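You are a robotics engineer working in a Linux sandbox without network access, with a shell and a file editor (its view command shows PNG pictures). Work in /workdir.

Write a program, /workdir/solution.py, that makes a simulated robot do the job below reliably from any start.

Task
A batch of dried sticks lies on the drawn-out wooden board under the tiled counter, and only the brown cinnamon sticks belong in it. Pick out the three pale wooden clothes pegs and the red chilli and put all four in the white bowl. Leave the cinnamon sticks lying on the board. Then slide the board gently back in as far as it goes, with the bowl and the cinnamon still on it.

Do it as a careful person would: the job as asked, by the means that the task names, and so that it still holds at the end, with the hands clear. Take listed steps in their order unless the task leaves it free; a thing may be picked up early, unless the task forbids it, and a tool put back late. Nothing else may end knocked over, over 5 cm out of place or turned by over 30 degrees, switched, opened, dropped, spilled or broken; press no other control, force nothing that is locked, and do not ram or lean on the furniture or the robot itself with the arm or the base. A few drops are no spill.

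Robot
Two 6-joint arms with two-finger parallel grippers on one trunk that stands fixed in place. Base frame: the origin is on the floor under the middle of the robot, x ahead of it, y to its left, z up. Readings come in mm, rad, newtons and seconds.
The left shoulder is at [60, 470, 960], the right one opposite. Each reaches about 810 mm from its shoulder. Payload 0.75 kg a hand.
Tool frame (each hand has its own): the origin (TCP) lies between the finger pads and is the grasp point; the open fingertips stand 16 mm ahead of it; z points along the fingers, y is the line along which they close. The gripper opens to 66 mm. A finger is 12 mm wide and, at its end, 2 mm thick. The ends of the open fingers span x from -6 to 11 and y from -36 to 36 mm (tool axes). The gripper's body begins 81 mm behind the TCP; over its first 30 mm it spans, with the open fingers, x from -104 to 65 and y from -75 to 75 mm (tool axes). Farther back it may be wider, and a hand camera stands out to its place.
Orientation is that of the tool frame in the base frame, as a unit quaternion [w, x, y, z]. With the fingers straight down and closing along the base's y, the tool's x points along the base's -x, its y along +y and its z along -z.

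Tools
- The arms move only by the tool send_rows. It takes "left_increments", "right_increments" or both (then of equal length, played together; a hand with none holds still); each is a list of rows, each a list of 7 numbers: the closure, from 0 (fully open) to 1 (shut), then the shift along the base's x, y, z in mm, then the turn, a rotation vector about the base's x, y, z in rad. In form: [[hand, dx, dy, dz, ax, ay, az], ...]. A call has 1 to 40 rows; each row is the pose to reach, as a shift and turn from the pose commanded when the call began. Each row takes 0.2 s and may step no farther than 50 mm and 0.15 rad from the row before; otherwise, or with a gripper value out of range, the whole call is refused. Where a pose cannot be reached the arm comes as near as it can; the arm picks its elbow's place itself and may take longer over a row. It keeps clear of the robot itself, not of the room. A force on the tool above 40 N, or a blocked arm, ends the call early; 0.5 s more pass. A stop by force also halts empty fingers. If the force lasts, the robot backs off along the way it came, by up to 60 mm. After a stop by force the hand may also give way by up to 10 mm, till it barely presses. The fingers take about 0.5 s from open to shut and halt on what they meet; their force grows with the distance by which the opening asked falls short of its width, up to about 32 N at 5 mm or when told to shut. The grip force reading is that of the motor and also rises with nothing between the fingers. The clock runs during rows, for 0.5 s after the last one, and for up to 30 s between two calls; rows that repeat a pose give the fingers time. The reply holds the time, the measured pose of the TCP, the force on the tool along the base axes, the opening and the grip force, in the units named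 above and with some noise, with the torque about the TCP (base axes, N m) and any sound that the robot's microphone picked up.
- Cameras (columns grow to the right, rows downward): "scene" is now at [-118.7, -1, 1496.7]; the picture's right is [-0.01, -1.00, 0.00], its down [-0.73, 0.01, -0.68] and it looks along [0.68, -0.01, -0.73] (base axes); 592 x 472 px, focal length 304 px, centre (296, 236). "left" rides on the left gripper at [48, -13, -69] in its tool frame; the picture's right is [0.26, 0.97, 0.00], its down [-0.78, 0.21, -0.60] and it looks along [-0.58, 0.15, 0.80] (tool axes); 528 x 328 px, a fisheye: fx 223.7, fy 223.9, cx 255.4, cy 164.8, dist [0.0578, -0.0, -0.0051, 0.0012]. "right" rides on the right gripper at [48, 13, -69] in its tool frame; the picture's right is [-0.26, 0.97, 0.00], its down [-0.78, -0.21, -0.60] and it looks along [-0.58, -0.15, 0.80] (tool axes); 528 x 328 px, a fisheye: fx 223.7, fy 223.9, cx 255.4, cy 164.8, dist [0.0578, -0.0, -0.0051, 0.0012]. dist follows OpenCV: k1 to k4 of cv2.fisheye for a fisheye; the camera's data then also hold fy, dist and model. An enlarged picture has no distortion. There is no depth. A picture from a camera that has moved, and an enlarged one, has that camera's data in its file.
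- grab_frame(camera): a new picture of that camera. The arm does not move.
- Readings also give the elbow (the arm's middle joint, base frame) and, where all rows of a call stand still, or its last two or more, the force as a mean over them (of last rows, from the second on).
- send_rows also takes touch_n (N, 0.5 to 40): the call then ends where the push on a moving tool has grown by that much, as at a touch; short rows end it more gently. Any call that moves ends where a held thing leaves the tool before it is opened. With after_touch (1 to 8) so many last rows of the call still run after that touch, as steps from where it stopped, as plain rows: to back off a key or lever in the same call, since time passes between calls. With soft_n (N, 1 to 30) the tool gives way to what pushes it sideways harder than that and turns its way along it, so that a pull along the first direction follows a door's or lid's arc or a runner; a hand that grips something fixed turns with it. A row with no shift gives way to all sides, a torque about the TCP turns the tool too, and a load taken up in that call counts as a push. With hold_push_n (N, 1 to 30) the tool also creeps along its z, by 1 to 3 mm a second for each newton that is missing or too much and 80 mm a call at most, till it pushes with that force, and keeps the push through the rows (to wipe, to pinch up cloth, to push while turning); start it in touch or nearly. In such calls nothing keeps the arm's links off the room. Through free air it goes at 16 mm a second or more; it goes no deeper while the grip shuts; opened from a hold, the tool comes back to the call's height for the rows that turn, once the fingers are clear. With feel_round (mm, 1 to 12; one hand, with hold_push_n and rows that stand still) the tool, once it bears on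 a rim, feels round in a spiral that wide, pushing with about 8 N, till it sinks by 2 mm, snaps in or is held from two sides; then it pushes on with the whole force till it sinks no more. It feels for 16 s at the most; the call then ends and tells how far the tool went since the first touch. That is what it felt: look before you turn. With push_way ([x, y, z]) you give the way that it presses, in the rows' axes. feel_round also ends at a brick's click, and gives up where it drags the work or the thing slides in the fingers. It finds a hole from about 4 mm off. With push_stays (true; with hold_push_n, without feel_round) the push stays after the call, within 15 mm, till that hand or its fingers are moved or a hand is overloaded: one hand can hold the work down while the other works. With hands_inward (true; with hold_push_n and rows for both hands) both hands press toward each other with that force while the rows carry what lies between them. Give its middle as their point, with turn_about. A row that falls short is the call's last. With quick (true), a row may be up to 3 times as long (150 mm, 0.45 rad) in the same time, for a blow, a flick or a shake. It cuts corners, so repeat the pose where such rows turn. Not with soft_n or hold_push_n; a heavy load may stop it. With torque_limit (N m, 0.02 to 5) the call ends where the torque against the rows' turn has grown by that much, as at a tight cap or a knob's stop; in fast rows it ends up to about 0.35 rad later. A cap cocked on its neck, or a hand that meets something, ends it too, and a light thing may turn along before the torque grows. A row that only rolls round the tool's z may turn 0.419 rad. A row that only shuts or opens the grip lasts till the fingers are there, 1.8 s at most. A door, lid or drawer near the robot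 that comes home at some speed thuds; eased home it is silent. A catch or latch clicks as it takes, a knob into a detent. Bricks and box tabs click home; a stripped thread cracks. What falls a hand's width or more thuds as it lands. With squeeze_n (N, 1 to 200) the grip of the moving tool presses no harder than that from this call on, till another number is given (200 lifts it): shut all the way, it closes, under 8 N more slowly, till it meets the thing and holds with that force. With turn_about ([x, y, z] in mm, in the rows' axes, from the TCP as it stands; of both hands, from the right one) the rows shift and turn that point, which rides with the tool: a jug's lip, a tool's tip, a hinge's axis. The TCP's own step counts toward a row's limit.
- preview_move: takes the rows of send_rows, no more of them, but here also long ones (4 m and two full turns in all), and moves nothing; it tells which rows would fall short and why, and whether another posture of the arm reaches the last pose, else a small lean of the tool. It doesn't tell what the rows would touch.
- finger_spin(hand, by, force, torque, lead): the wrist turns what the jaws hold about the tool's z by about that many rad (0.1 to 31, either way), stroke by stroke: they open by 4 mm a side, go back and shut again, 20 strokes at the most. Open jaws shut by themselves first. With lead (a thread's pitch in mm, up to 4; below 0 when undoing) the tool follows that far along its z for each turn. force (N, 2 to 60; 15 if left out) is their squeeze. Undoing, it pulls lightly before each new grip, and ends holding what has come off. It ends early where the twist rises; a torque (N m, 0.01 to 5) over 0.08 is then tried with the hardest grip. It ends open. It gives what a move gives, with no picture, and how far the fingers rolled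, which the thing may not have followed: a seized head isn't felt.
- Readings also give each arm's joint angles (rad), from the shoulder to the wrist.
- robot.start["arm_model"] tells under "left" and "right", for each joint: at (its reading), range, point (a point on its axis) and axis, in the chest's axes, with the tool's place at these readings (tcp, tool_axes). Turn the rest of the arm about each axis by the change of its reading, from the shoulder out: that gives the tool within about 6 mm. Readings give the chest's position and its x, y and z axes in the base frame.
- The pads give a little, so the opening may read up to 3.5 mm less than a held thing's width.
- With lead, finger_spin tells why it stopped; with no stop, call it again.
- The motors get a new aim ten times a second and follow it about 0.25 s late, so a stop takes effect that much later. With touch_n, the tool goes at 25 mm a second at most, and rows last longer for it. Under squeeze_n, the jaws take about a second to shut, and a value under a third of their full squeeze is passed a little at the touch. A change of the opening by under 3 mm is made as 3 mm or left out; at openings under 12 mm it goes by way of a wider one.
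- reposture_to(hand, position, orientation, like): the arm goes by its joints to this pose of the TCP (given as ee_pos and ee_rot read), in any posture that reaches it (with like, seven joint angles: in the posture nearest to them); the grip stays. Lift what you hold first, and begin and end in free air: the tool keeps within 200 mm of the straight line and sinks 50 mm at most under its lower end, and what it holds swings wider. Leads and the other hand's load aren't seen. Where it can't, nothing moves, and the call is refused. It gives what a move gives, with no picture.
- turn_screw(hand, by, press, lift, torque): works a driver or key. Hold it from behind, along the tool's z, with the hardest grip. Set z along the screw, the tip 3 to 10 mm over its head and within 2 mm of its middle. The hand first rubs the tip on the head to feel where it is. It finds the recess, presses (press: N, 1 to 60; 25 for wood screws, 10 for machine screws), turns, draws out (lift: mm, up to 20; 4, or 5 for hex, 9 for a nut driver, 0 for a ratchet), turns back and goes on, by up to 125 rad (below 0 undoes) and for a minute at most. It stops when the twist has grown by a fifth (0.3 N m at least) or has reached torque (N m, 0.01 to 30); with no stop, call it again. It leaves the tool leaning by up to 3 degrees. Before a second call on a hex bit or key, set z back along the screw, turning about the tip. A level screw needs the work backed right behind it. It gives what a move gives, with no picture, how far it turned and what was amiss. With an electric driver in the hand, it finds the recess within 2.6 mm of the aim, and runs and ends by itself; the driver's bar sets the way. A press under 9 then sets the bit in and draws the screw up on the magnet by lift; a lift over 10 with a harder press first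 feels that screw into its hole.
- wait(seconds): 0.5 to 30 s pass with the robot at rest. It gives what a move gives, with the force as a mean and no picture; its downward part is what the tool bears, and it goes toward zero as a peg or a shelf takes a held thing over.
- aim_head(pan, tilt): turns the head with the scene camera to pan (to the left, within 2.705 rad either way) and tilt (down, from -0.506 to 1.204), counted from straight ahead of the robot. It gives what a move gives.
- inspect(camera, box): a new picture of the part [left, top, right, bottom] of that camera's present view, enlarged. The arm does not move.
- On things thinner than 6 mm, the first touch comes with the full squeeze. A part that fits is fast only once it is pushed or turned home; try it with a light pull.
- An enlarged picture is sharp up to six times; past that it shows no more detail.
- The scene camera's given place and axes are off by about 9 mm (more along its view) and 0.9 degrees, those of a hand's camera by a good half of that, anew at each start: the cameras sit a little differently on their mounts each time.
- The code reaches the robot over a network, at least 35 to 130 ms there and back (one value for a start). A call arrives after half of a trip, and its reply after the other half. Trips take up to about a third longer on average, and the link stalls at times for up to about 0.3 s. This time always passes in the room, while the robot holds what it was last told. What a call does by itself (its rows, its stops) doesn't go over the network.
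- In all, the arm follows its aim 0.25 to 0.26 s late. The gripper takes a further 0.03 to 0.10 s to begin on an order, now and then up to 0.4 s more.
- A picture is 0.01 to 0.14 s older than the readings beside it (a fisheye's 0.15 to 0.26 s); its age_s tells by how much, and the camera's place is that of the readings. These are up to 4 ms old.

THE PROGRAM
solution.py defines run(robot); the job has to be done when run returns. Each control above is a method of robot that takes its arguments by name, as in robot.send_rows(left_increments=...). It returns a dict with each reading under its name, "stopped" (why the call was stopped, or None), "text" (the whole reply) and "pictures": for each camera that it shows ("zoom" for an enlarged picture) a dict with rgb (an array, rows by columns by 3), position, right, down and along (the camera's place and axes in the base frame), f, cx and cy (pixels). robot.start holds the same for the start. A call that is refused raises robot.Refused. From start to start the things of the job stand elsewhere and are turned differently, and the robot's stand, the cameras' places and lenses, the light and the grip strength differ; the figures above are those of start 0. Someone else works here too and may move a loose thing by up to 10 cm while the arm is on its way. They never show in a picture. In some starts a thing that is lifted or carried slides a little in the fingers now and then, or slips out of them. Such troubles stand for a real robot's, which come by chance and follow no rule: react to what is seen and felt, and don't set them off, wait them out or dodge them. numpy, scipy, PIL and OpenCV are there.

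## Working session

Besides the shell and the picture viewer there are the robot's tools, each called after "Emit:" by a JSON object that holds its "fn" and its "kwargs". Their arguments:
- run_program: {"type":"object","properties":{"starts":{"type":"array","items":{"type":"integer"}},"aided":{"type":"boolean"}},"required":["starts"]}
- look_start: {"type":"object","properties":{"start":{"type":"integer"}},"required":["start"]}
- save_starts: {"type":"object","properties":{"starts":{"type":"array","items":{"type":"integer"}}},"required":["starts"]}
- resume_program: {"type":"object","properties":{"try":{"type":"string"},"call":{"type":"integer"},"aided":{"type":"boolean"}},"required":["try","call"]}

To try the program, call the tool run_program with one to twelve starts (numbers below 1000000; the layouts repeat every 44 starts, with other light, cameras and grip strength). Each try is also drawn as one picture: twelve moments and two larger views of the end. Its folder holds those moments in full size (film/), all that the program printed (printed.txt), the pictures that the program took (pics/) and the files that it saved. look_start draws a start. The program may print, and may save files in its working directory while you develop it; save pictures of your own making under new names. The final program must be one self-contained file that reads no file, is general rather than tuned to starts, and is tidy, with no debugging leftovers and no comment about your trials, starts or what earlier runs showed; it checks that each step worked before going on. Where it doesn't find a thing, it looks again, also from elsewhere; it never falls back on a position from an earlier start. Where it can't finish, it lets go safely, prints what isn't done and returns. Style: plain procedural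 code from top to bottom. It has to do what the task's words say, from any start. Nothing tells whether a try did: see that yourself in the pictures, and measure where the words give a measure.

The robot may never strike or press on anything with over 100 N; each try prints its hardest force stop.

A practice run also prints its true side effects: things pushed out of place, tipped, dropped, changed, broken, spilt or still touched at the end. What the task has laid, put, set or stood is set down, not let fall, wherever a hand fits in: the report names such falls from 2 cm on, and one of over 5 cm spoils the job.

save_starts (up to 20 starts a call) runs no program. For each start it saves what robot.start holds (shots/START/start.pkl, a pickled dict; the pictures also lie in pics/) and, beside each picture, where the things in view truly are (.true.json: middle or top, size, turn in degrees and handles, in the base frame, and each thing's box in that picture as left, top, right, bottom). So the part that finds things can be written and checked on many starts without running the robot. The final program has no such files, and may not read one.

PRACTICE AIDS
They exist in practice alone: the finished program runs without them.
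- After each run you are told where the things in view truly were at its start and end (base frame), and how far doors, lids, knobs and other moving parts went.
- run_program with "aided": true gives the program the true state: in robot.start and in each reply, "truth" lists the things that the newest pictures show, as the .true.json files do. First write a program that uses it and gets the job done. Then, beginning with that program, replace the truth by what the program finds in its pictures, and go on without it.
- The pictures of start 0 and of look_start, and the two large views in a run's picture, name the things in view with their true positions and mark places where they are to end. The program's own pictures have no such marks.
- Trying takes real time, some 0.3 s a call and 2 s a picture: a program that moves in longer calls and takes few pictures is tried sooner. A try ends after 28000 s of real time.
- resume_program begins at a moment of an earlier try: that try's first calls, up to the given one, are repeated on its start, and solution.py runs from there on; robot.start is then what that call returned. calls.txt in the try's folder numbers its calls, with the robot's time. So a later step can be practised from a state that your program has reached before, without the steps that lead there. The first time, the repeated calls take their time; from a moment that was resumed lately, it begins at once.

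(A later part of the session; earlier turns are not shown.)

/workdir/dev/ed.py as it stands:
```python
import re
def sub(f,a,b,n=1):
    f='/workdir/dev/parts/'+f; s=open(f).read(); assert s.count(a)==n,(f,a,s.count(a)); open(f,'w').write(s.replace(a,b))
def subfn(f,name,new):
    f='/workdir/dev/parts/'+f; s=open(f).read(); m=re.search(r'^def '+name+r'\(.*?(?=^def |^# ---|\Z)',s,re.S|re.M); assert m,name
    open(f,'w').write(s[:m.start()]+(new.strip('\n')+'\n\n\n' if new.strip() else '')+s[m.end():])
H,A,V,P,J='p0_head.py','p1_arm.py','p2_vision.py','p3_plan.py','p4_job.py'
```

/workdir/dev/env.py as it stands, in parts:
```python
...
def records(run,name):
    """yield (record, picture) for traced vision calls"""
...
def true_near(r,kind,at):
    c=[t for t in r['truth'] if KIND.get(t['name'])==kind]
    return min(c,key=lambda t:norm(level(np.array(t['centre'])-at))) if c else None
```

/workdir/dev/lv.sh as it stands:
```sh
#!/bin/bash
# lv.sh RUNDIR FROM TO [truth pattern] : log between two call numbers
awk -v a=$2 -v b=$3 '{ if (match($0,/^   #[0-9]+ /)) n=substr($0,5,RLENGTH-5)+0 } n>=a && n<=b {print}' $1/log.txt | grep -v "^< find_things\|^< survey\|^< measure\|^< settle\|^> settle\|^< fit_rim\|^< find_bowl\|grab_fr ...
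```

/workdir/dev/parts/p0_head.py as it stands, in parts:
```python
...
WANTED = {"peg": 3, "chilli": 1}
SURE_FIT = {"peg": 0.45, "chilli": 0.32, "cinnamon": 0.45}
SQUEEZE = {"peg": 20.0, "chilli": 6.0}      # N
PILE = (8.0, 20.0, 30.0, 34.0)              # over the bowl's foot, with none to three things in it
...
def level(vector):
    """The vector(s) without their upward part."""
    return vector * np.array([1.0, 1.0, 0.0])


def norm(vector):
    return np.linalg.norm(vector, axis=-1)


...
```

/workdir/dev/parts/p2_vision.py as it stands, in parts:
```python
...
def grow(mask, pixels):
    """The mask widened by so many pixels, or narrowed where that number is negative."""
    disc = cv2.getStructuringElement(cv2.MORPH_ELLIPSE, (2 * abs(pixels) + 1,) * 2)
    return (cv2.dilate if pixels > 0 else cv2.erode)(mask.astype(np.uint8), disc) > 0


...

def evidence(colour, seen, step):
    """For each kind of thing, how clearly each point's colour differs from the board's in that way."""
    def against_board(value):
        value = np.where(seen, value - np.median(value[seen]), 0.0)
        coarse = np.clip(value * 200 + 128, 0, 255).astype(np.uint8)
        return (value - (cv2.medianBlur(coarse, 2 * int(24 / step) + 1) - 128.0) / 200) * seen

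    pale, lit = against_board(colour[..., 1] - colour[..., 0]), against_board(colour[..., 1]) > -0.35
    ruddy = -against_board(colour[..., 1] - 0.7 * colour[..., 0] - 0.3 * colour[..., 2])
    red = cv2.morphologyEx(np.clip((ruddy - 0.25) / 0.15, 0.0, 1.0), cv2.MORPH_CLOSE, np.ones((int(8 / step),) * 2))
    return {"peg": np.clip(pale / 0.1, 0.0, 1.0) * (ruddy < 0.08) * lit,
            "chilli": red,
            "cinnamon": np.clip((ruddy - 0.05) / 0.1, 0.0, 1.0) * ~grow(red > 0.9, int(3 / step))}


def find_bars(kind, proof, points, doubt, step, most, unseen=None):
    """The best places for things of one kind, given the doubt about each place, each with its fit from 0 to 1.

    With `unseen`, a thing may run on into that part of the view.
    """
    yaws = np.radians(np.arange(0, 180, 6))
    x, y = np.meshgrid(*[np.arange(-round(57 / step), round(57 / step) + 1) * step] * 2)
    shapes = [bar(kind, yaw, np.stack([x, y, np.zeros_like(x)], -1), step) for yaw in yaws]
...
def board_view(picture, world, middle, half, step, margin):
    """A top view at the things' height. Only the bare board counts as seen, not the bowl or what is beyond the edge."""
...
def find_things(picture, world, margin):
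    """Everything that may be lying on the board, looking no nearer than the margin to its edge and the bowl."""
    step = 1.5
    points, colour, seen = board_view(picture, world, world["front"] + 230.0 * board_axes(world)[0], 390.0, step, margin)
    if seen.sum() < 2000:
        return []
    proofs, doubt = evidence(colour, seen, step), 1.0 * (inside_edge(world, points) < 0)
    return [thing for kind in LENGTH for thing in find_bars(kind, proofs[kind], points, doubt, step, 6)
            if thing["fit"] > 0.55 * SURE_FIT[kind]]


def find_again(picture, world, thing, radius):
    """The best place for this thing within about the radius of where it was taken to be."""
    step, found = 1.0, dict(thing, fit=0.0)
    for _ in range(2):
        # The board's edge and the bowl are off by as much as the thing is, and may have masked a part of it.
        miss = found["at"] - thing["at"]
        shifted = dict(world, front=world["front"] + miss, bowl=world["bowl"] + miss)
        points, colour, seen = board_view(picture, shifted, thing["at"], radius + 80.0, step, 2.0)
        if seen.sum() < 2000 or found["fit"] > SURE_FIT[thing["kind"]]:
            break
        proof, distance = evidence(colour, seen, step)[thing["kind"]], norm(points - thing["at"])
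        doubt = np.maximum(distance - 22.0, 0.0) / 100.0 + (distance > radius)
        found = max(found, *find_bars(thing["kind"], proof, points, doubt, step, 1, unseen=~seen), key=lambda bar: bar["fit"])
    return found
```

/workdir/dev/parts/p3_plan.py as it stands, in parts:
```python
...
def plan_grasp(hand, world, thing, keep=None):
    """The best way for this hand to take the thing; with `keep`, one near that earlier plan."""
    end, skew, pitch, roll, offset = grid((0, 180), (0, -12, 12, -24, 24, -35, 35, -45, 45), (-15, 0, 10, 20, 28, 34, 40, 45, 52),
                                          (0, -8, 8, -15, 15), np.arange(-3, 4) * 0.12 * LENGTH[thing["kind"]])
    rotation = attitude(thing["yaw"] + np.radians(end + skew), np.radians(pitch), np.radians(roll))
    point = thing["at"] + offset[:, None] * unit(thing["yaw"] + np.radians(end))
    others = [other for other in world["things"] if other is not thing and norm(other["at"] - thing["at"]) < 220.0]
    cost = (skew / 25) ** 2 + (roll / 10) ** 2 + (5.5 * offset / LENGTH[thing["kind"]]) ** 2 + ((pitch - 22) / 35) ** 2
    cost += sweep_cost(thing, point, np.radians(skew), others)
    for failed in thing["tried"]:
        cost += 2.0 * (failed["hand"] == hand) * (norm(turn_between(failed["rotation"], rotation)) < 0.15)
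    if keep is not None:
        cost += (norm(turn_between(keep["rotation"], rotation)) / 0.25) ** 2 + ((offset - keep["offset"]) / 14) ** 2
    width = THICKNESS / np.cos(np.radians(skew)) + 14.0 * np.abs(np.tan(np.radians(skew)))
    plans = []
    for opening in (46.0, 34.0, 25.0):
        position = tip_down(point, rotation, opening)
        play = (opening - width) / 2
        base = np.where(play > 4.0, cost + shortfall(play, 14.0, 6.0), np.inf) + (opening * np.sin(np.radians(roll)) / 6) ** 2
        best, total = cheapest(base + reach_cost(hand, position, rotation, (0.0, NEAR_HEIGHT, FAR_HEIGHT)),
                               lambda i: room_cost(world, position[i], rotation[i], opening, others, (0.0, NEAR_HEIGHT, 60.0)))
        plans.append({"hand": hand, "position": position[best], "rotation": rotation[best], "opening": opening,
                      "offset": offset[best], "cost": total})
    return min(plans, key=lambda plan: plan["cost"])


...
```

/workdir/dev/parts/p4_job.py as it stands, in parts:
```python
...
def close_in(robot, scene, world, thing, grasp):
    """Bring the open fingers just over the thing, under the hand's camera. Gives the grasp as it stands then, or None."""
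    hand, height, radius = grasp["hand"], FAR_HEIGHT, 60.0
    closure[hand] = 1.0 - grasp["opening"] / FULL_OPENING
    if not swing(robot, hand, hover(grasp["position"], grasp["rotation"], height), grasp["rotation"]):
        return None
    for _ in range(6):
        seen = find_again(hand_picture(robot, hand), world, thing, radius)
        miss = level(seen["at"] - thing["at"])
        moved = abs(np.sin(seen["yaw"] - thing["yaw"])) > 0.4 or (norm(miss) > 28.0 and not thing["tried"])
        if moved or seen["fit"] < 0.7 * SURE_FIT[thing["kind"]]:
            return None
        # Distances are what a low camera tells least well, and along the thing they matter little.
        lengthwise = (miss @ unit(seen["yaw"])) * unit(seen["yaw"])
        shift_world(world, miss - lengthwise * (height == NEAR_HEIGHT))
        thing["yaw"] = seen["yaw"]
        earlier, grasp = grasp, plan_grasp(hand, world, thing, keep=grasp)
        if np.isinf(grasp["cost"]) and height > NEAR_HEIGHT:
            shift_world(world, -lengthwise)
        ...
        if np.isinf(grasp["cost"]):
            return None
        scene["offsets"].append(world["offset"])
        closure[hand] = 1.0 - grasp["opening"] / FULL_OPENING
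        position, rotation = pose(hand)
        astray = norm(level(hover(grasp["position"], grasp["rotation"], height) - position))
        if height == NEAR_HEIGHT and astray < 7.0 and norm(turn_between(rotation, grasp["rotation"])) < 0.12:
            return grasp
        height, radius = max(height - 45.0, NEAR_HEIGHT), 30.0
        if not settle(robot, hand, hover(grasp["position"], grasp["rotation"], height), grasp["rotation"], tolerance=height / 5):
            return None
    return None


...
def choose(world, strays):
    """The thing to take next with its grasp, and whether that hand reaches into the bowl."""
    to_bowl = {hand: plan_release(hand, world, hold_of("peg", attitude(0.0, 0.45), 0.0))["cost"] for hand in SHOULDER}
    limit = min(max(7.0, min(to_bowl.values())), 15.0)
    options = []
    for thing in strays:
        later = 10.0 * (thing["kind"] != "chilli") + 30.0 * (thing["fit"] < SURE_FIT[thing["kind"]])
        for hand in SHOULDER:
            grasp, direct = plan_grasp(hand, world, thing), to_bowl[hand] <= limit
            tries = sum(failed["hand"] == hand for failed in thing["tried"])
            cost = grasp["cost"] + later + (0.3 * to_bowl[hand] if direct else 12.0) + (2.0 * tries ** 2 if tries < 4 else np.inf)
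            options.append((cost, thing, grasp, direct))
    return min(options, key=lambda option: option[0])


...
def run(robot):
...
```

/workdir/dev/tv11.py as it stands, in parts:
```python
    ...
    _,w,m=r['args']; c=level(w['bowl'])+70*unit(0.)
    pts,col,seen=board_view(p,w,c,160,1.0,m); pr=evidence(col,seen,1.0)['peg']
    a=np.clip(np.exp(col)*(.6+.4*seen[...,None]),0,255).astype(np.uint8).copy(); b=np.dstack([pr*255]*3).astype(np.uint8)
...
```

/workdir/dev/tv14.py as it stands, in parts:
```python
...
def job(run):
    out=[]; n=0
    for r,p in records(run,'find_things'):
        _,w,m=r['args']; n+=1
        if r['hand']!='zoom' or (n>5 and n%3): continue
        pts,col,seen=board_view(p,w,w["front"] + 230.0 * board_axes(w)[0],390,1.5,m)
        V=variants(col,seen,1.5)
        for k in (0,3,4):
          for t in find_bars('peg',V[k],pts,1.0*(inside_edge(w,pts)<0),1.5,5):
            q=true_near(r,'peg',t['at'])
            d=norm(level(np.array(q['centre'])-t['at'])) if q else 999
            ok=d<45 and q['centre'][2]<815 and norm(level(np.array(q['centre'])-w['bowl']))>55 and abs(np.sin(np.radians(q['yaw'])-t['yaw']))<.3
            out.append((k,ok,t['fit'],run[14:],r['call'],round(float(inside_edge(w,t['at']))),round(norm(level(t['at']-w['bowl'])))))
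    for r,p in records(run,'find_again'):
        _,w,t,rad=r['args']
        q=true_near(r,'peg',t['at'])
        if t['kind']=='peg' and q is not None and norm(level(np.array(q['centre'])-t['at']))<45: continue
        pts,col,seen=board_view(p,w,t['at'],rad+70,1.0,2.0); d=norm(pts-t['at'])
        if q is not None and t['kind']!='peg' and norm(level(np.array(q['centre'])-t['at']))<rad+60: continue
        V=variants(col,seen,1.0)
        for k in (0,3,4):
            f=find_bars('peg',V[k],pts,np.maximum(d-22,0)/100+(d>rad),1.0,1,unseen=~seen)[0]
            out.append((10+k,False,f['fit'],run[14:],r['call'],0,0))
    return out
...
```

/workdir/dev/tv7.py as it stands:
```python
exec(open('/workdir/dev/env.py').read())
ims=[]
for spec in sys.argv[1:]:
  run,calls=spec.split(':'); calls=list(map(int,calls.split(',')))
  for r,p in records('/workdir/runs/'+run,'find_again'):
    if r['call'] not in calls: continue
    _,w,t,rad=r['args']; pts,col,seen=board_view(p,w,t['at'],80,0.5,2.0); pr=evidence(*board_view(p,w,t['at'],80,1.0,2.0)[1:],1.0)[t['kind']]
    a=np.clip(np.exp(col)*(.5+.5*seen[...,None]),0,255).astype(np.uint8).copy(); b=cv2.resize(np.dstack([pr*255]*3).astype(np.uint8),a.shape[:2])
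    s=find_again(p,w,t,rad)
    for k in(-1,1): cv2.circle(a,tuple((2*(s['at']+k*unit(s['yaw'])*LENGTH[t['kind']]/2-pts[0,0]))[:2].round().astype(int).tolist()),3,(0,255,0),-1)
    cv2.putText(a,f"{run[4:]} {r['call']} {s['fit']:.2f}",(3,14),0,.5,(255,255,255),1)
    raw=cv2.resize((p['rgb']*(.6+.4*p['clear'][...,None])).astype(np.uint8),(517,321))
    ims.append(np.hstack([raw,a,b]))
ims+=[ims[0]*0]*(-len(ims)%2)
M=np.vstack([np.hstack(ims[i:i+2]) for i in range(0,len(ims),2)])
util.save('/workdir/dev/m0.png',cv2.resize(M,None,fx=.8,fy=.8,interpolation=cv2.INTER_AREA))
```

```bash
cd /workdir/dev; python3 - <<'EOF'
from ed import *
subfn(V,'evidence','''
def evidence(colour, seen, step):
    """For each kind of thing, how clearly each point's colour differs from the board's in that way."""
    def against_board(value):
        value = np.where(seen, value - np.median(value[seen]), 0.0)
        coarse = np.clip(value * 200 + 128, 0, 255).astype(np.uint8)
        return (value - (cv2.medianBlur(coarse, 2 * int(24 / step) + 1) - 128.0) / 200) * seen

    def closed(value, gap):
        disc = cv2.getStructuringElement(cv2.MORPH_ELLIPSE, (2 * int(gap / 2 / step) + 1,) * 2)
        return cv2.morphologyEx(np.clip(value, 0.0, 1.0), cv2.MORPH_CLOSE, disc)

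    red, green, blue = np.moveaxis(colour, -1, 0)
    pale, lit = against_board(green - red), against_board(green) > -0.35
    # Glare makes the board pale too, but it leaves its hue as it is.
    yellow = against_board((np.exp(green) - np.exp(blue)) / np.maximum(np.exp(red) - np.exp(blue), 15.0))
    ruddy = against_board(0.7 * red + 0.3 * blue - green)
    scarlet = closed((ruddy - 0.25) / 0.15, 8.0)
    return {"peg": closed(np.minimum(pale / 0.1, yellow / 0.04) * lit, 6.0),
            "chilli": scarlet,
            "cinnamon": np.clip((ruddy - 0.05) / 0.1, 0.0, 1.0) * ~grow(scarlet > 0.9, int(3 / step))}
''')
subfn(V,'find_again','''
def find_again(picture, world, thing, radius):
    """The best place for this thing, starting within the radius of where it was taken to be."""
    step, found = 1.0, thing
    for reach in (radius, 25.0):
        # The board's edge and the bowl are off by as much as the thing is, and may have masked a part of it.
        miss = found["at"] - thing["at"]
        shifted = dict(world, front=world["front"] + miss, bowl=world["bowl"] + miss)
        points, colour, seen = board_view(picture, shifted, found["at"], reach + 80.0, step, 2.0)
        if seen.sum() < 2000:
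            return dict(thing, fit=0.0)
        proof, distance = evidence(colour, seen, step)[thing["kind"]], norm(points - found["at"])
        doubt = np.maximum(distance - 22.0, 0.0) / 100.0 + (distance > reach)
        found = find_bars(thing["kind"], proof, points, doubt, step, 1, unseen=~seen)[0]
    return found
''')
sub(J,'''FAR_HEIGHT, 60.0
''','''FAR_HEIGHT, 60.0 if thing["tried"] else 28.0
''')
sub(J,'''or (norm(miss) > 28.0 and not thing["tried"])''','''or norm(miss) > radius''')
sub(J,'''NEAR_HEIGHT), 30.0
''','''NEAR_HEIGHT), 28.0
''')
sub(H,'{"peg": 0.45, "chilli"','{"peg": 0.5, "chilli"')
EOF
cat > tv15.py <<'EOF'
exec(open('/workdir/dev/env.py').read())
from multiprocessing import Pool
def job(run):
    out=[]; n=0
    for r,p in records(run,'find_again'):
        _,w,t,rad=r['args']; rad=28 if rad==30 or not t.get('tried') else 60
        q=true_near(r,t['kind'],t['at']); d=norm(level(np.array(q['centre'])-t['at'])) if q else 999
        f=find_again(p,w,t,rad); miss=norm(level(f['at']-t['at']))
        acc=not(abs(np.sin(f['yaw']-t['yaw']))>.4 or miss>rad or f['fit']<.7*SURE_FIT[t['kind']])
        out.append(('H',run[14:],r['call'],t['kind'],acc,round(d),round(miss),round(f['fit'],2),round(r['result']['fit'],2)))
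    for r,p in records(run,'find_things'):
        _,w,m=r['args']; n+=1
        if n>1: break
        F=find_things(p,w,m); out.append(('Z',run[14:],' '.join(f"{t['kind'][:2]}{t['fit']:.2f}" for t in F)))
    return out
if __name__=='__main__':
    R=sum(Pool(2).map(job,sorted(glob.glob('/workdir/runs/02[134]_*'))),[])
    for x in R:
        if x[0]=='Z' or not x[4] or x[5]>25 or x[7]<1.2*SURE_FIT[x[3]]: print(*x)
    print(len(R))
EOF
time python3 tv15.py
```

```text
Z 021_start49 pe0.95 pe0.92 pe0.67 ch0.71 ci0.80 ci0.68
H 021_start51 101 peg True 31 8 0.68 0.57
H 021_start51 103 peg True 26 6 0.67 0.55
Z 021_start51 pe0.91 pe0.90 pe0.88 ch0.76 ci0.76 ci0.58
H 021_start53 129 peg True 13 14 0.54 0.5
H 021_start53 137 peg True 7 11 0.59 0.55
H 021_start53 148 peg True 2 6 0.58 0.53
Z 021_start53 pe0.72 pe0.69 pe0.64 ch0.43 ci0.65 ci0.58
H 021_start65 39 peg False 85 40 0.59 0.61
H 021_start65 42 peg False 63 45 0.41 0.36
H 021_start65 45 peg False 40 36 0.49 0.65
H 021_start65 107 peg False 6 30 0.67 0.66
H 021_start65 113 peg True 26 13 0.76 0.72
Z 021_start65 pe0.92 pe0.90 pe0.77 ch0.71 ci0.77 ci0.65
H 021_start67 124 peg True 8 2 0.56 0.52
Z 021_start67 pe0.91 pe0.87 pe0.79 ch0.79 ci0.67 ci0.63
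Z 021_start73 pe0.89 pe0.88 pe0.87 ch0.52 ci0.84 ci0.83
Z 021_start75 pe0.90 pe0.85 pe0.73 ch0.69 ci0.78 ci0.69
Z 021_start77 pe0.92 pe0.88 pe0.74 ch0.76 ci0.79 ci0.76
Z 021_start82 pe0.90 pe0.82 pe0.67 ch0.78 ci0.80 ci0.80
Z 021_start83 pe0.82 pe0.79 pe0.76 ch0.52 ci0.66 ci0.64
H 021_start86 42 peg True 65 13 0.91 0.86
H 021_start86 44 peg False 83 43 0.03 0.01
Z 021_start86 pe0.85 pe0.79 pe0.75 ch0.71 ci0.79 ci0.76
Z 021_start88 pe0.93 pe0.89 pe0.85 ch0.50 ci0.78 ci0.69
H 023_start111 8 chilli False 27 33 0.71 0.18
H 023_start111 12 chilli True 27 28 0.73 0.31
H 023_start111 74 peg False 95 43 -0.02 0.01
Z 023_start111 pe0.89 pe0.84 pe0.72 ch0.77 ci0.68 ci0.68
H 023_start45 44 peg True 37 21 0.64 0.55
Z 023_start45 pe0.92 pe0.90 pe0.41 ch0.76 ci0.69 ci0.64
Z 023_start46 pe0.91 pe0.83 pe0.73 ch0.74 ci0.72 ci0.66
H 023_start47 81 peg False 64 43 -0.0 0.01
Z 023_start47 pe0.95 pe0.88 pe0.82 ch0.39 ci0.71 ci0.70
H 023_start48 8 chilli False 24 32 0.6 0.59
Z 023_start48 pe0.86 pe0.86 pe0.72 ch0.71 ci0.57 ci0.44
H 023_start50 8 chilli False 16 28 0.73 0.73
Z 023_start50 pe0.88 pe0.82 pe0.76 ch0.68 ci0.81 ci0.77
Z 023_start52 pe0.84 pe0.84 pe0.77 ch0.72 ci0.75 ci0.69
H 023_start54 116 peg False 11 31 0.83 0.52
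H 023_start54 139 peg False 204 12 0.07 0.08
H 023_start54 146 peg False 199 34 0.08 0.07
H 023_start54 156 peg False 143 44 -0.02 -0.0
H 023_start54 166 peg False 248 44 0.01 0.03
H 023_start54 176 peg False 140 44 -0.01 0.11
H 023_start54 186 peg False 143 44 -0.01 -0.0
H 023_start54 196 peg False 248 44 0.0 0.03
H 023_start54 206 peg False 141 40 0.11 0.16
H 023_start54 216 peg False 225 44 -0.01 0.0
H 023_start54 257 peg False 143 45 -0.01 -0.01
H 023_start54 267 peg False 146 36 0.18 0.0
H 023_start54 277 peg False 146 38 0.15 0.11
H 023_start54 287 peg False 258 44 0.0 0.0
H 023_start54 298 peg False 145 44 0.16 0.16
Z 023_start54 pe0.93 pe0.93 pe0.70 ch0.70 ci0.81 ci0.81
H 023_start55 36 peg True 4 4 0.39 0.37
Z 023_start55 pe0.89 pe0.88 pe0.62 ch0.75 ci0.78 ci0.65
Z 023_start58 pe0.88 pe0.86 pe0.78 ch0.69 ci0.82 ci0.80
H 023_start62 8 chilli False 21 29 0.74 0.71
H 023_start62 100 peg False 8 42 0.22 0.23
H 023_start62 110 peg False 4 1 0.34 0.13
Z 023_start62 pe0.91 pe0.91 pe0.78 ch0.76 ci0.73 ci0.57
H 023_start76 8 chilli False 29 36 0.79 0.78
H 023_start76 12 chilli True 29 35 0.79 0.77
H 023_start76 16 chilli False 79 43 0.0 0.0
Z 023_start76 pe0.89 pe0.86 pe0.79 ch0.70 ci0.68 ci0.49
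Z 024_start106 pe0.93 pe0.91 pe0.84 ch0.74 ci0.72 ci0.55
H 024_start56 40 peg False 49 44 0.01 0.03
H 024_start56 180 peg False 8 28 0.78 0.71
Z 024_start56 pe0.77 pe0.75 pe0.72 ch0.68 ci0.73 ci0.67
Z 024_start57 pe0.93 pe0.89 pe0.89 ch0.55 ci0.78 ci0.73
H 024_start59 8 chilli False 35 49 0.46 0.46
Z 024_start59 pe0.92 pe0.87 pe0.86 ch0.51 ci0.79 ci0.73
H 024_start60 12 chilli False 60 41 0.0 0.0
H 024_start60 48 peg True 3 6 0.59 0.39
H 024_start60 85 peg False 22 35 0.91 0.67
H 024_start60 87 peg True 30 24 0.9 0.62
Z 024_start60 pe0.93 pe0.84 pe0.72 ch0.59 ci0.80 ci0.77
H 024_start61 10 chilli False 54 49 0.0 0.0
H 024_start61 44 peg True 6 12 0.56 0.39
Z 024_start61 pe0.93 pe0.88 pe0.81 ch0.67 ci0.80 ci0.76
Z 024_start63 pe0.83 pe0.82 pe0.74 ch0.75 ci0.80 ci0.69
H 024_start64 8 chilli False 28 32 0.8 0.77
H 024_start64 42 peg True 32 7 0.9 0.74
H 024_start64 44 peg True 30 21 0.88 0.69
Z 024_start64 pe0.93 pe0.89 pe0.82 ch0.71 ci0.67 ci0.66
H 024_start66 130 peg False 42 43 0.76 0.57
Z 024_start66 pe0.82 pe0.80 pe0.71 ch0.60 ci0.67 ci0.57
H 024_start68 13 chilli False 53 49 0.68 0.43
Z 024_start68 pe0.92 pe0.90 pe0.85 ch0.76 ci0.79 ci0.79
H 024_start91 47 peg False 64 44 -0.0 0.01
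Z 024_start91 pe0.94 pe0.90 pe0.77 ch0.62 ci0.84 ci0.80
H 024_start98 42 peg False 66 49 0.8 0.42
Z 024_start98 pe0.93 pe0.90 pe0.67 ch0.69 ci0.79 ci0.76
574
real	2m9.491s
user	4m3.351s
sys	0m1.532s
```

```bash
cd /workdir; for s in "024_start59 6 13" "024_start64 6 11" "024_start60 83 90" "024_start66 128 135" "023_start62 98 112" "023_start55 34 41"; do set -- $s; echo "== $1"; W=330 dev/lv.sh runs/$1 $2 $3 | grep -v "^ #\|^< choose" | cut -c1-190; done; cd dev; python3 tv7.py 023_start62:100,110 023_start55:36 024_start59:8
```

```text
== 024_start59
> close_in [{kind=chilli at=[525.5 199. 806. ] yaw=0.48 fit=0.58 tried=[]}, {hand=left position=[520.7 196.5 816.7] rotation=(27, 20, 0) opening=46.00 offset=0.00 cost=0.00}]
 TRUTH chilli[496, 180, 806]-153.0 bowl[556, 38, 830]52.0 peg[411, 163, 805]-137.0 peg[543, 246, 805]-45.0 peg[607, -103, 805]-162.0 board[693, 180, 786]200.0 stick[720, -1, 804]-45.0 stick[
< find_again {kind=chilli at=[504.8 182.5 806. ] yaw=0.52 fit=0.46}
< find_again {kind=chilli at=[493. 177.3 806. ] yaw=0.51 fit=0.57}
< find_again {kind=chilli at=[487.1 176.2 806. ] yaw=0.49 fit=0.55}
< close_in {hand=left position=[487.3 176.3 816.7] rotation=(28, 20, 0) opening=46.00 offset=0.00 cost=0.01}
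> pick [{kind=chilli at=[492.2 178.9 806. ] yaw=0.49 fit=0.58 tried=[]}, {hand=left position=[487.3 176.3 816.7] rotation=(28, 20, 0) opening=46.00 offset=0.00 cost=0.01}]
> lower [left, [487.3 176.3 802.7], (28, 20, 0)]
== 024_start64
> close_in [{kind=chilli at=[448.7 23.8 806. ] yaw=-0.40 fit=0.71 tried=[]}, {hand=right position=[439.9 25.4 816.1] rotation=(-11, 34, 0) opening=46.00 offset=0.00 cost=0.45}]
 TRUTH chilli[422, 32, 806]-24.0 bowl[527, -53, 830]-45.0 peg[448, 120, 805]39.0 peg[576, 85, 805]-131.0 peg[605, -187, 805]-45.0 board[728, 144, 786]200.0 stick[640, -152, 804]-45.0 stick[6
< find_again {kind=chilli at=[431.6 43.9 806. ] yaw=-0.34 fit=0.77}
< find_again {kind=chilli at=[426.7 44. 806. ] yaw=-0.35 fit=0.82}
== 024_start60
< find_again {kind=peg at=[425.6 161.4 806. ] yaw=0.64 fit=0.63}
 TRUTH chilli[567, -14, 810]-53.0 bowl[568, -10, 830]37.0 peg[432, 140, 805]-144.0 peg[566, -11, 822]-45.0 peg[673, -114, 805]79.0 board[764, 180, 786]199.6 stick[753, -39, 804]-45.0 stick[7
< find_again {kind=peg at=[431.7 170.3 806. ] yaw=0.67 fit=0.67}
< find_again {kind=peg at=[427.5 164.5 806. ] yaw=0.65 fit=0.62}
< close_in {hand=right position=[417. 153.5 814.8] rotation=(49, 45, 0) opening=46.00 offset=-10.80 cost=1.22}
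> pick [{kind=peg at=[433. 168.6 806. ] yaw=0.65 fit=0.74 tried=[{hand=left position=[424.1 134.3 816.7] rotation=(36, 20, 0) opening=46.00 offset=0.00 cost=0.00}]}, {hand=right position=[41
> lower [right, [417. 153.5 800.8], (49, 45, 0)]
== 024_start66
> close_in [{kind=peg at=[ 587.1 -120.2 806. ] yaw=0.40 fit=0.34 tried=[]}, {hand=right position=[ 581.1 -129.8 814.8] rotation=(58, 45, 0) opening=46.00 offset=0.00 cost=2.95}]
 TRUTH chilli[560, -20, 810]150.0 bowl[563, -21, 830]-39.0 peg[563, -22, 823]128.0T90 peg[552, -27, 823]-52.0T4 peg[624, -101, 805]-149.0 board[728, 144, 786]199.4 stick[762, -30, 804]-45.0 
< find_again {kind=peg at=[ 610. -115.1 806. ] yaw=0.52 fit=0.57}
< find_again {kind=peg at=[ 625.1 -107. 806. ] yaw=0.52 fit=0.67}
< find_again {kind=peg at=[ 627.1 -104.8 806. ] yaw=0.52 fit=0.64}
< close_in {hand=right position=[ 618. -115.3 814.8] rotation=(54, 45, 0) opening=46.00 offset=0.00 cost=2.14}
> pick [{kind=peg at=[ 624.7 -106.2 806. ] yaw=0.52 fit=0.34 tried=[]}, {hand=right position=[ 618. -115.3 814.8] rotation=(54, 45, 0) opening=46.00 offset=0.00 cost=2.14}]
> lower [right, [ 618. -115.3 800.8], (54, 45, 0)]
== 023_start62
< find_again {kind=peg at=[ 547.8 -111.2 806. ] yaw=-1.18 fit=0.45}
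 TRUTH chilli[606, 25, 810]137.0 bowl[605, 25, 830]-43.0 peg[605, 24, 822]-43.0 peg[600, 30, 833]143.0T1 peg[556, -109, 805]116.0 board[728, 144, 786]200.0 stick[718, -74, 804]-45.0 stick[75
< find_again {kind=peg at=[ 557.6 -131.1 806. ] yaw=-1.14 fit=0.23}
< close_in None
 TRUTH chilli[606, 25, 810]137.0 bowl[605, 25, 830]-43.0 peg[605, 24, 822]-43.0 peg[600, 30, 833]143.0T1 peg[556, -109, 805]116.0 board[728, 144, 786]200.0
> close_in [{kind=peg at=[ 547.7 -114.2 806. ] yaw=-1.19 fit=0.62 tried=[left]}, {hand=left position=[529.2 -87.2 813.8] rotation=(-33, 52, 0) opening=46.00 offset=-21.60 cost=7.99}]
 TRUTH chilli[606, 25, 810]137.0 bowl[605, 25, 830]-43.0 peg[605, 24, 822]-43.0 peg[600, 30, 833]143.0T1 peg[556, -109, 805]116.0 board[728, 144, 786]200.0 stick[718, -74, 804]-45.0 stick[75
< find_again {kind=peg at=[ 534.4 -116.3 806. ] yaw=-1.14 fit=0.58}
< find_again {kind=peg at=[ 552.4 -107.3 806. ] yaw=-1.04 fit=0.45}
< find_again {kind=peg at=[ 563.3 -125.4 806. ] yaw=-1.03 fit=0.13}
< close_in None
== 023_start55
> close_in [{kind=peg at=[ 635.9 -180.4 806. ] yaw=1.28 fit=0.53 tried=[]}, {hand=right position=[ 633.8 -187.6 816.5] rotation=(73, 28, 0) opening=46.00 offset=0.00 cost=0.03}]
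 TRUTH chilli[546, -22, 810]42.0 bowl[547, -25, 830]40.0 peg[477, 90, 805]58.0 peg[514, 144, 805]-45.0 peg[634, -184, 805]74.0 board[728, 144, 786]199.8 stick[692, -100, 804]-45.0 stick[727,
< find_again {kind=peg at=[ 618.9 -177.4 806. ] yaw=1.01 fit=0.37}
< find_again {kind=peg at=[ 632.7 -181.5 806. ] yaw=1.36 fit=0.51}
< find_again {kind=peg at=[ 635. -179.4 806. ] yaw=1.36 fit=0.57}
< close_in {hand=right position=[ 632. -186.3 816.5] rotation=(66, 28, 0) opening=46.00 offset=0.00 cost=0.26}
> pick [{kind=peg at=[ 635. -179.4 806. ] yaw=1.36 fit=0.53 tried=[]}, {hand=right position=[ 632. -186.3 816.5] rotation=(66, 28, 0) opening=46.00 offset=0.00 cost=0.26}]
> lower [right, [ 632. -186.3 802.5], (66, 28, 0)]
```

View /workdir/dev/m0.png

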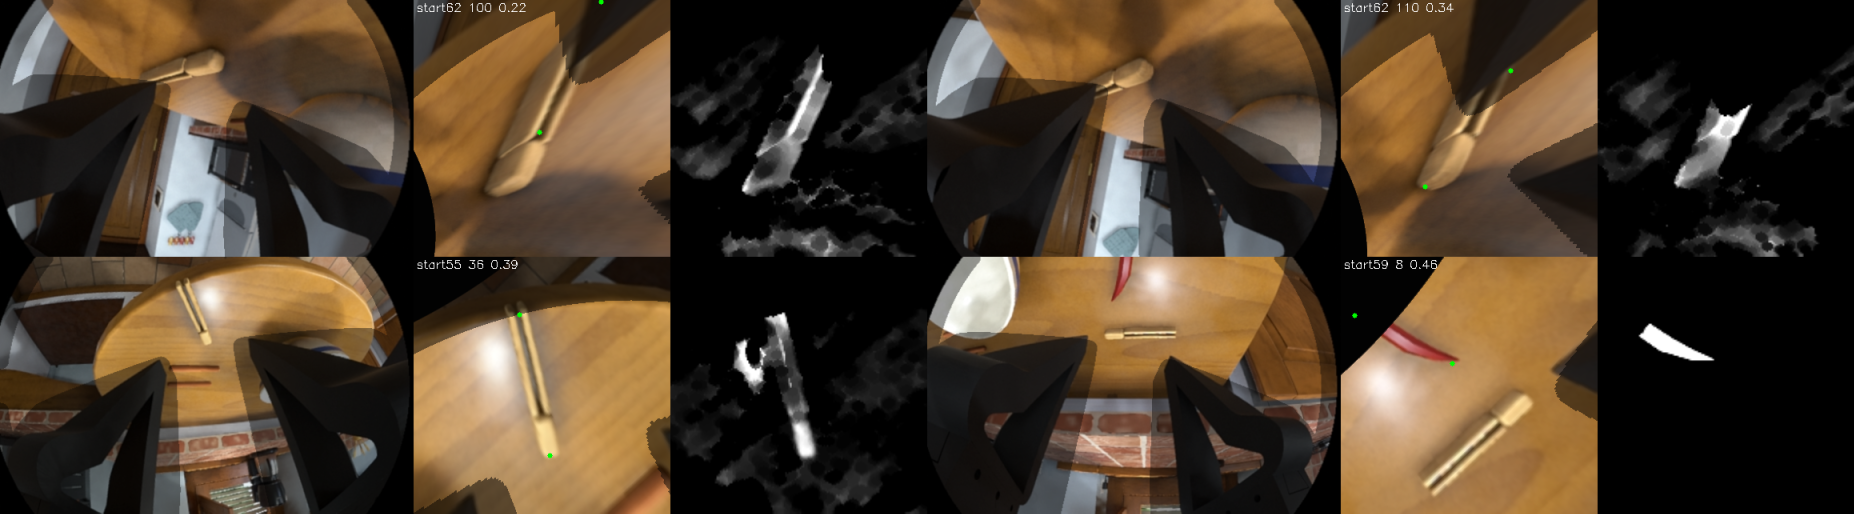

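```bash
cd /workdir/dev; python3 - <<'EOF'
from ed import *
sub(H,'''SQUEEZE = ''','''FAINT = 0.55                                # share of that fit at which a thing may still be there
SQUEEZE = ''')
sub(V,'> 0.55 * SURE_FIT[kind]','> FAINT * SURE_FIT[kind]')
sub(J,'< 0.7 * SURE_FIT','< FAINT * SURE_FIT')
sub(J,'''60.0 if thing["tried"] else 28.0''','''60.0 if thing["tried"] else 36.0''')
sub(J,'NEAR_HEIGHT), 28.0','NEAR_HEIGHT), 36.0')
sub(P,'for failed in thing["tried"]:','for failed in thing["tried"][1:]:    # one failure may be chance')
sub(J,'for failed in thing["tried"])','for failed in thing["tried"][1:])')
EOF
./build.sh dbg; sed -n '/^def close_in/,/^def pick/p' parts/p4_job.py
```

```text
1295 ../solution.py
def close_in(robot, scene, world, thing, grasp):
    """Bring the open fingers just over the thing, under the hand's camera. Gives the grasp as it stands then, or None."""
    hand, height, radius = grasp["hand"], FAR_HEIGHT, 60.0 if thing["tried"] else 36.0
    closure[hand] = 1.0 - grasp["opening"] / FULL_OPENING
    if not swing(robot, hand, hover(grasp["position"], grasp["rotation"], height), grasp["rotation"]):
        return None
    for _ in range(6):
        seen = find_again(hand_picture(robot, hand), world, thing, radius)
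        miss = level(seen["at"] - thing["at"])
        moved = abs(np.sin(seen["yaw"] - thing["yaw"])) > 0.4 or norm(miss) > radius
        if moved or seen["fit"] < FAINT * SURE_FIT[thing["kind"]]:
            return None
        # Distances are what a low camera tells least well, and along the thing they matter little.
        lengthwise = (miss @ unit(seen["yaw"])) * unit(seen["yaw"])
        shift_world(world, miss - lengthwise * (height == NEAR_HEIGHT))
        thing["yaw"] = seen["yaw"]
        earlier, grasp = grasp, plan_grasp(hand, world, thing, keep=grasp)
        if np.isinf(grasp["cost"]) and height > NEAR_HEIGHT:
            shift_world(world, -lengthwise)
            grasp = plan_grasp(hand, world, thing, keep=earlier)
        if np.isinf(grasp["cost"]):
            return None
        scene["offsets"].append(world["offset"])
        closure[hand] = 1.0 - grasp["opening"] / FULL_OPENING
        position, rotation = pose(hand)
        astray = norm(level(hover(grasp["position"], grasp["rotation"], height) - position))
        if height == NEAR_HEIGHT and astray < 7.0 and norm(turn_between(rotation, grasp["rotation"])) < 0.12:
            return grasp
        height, radius = max(height - 45.0, NEAR_HEIGHT), 36.0
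        if not settle(robot, hand, hover(grasp["position"], grasp["rotation"], height), grasp["rotation"], tolerance=height / 5):
            return None
    return None


def pick(robot, world, thing, grasp):
```

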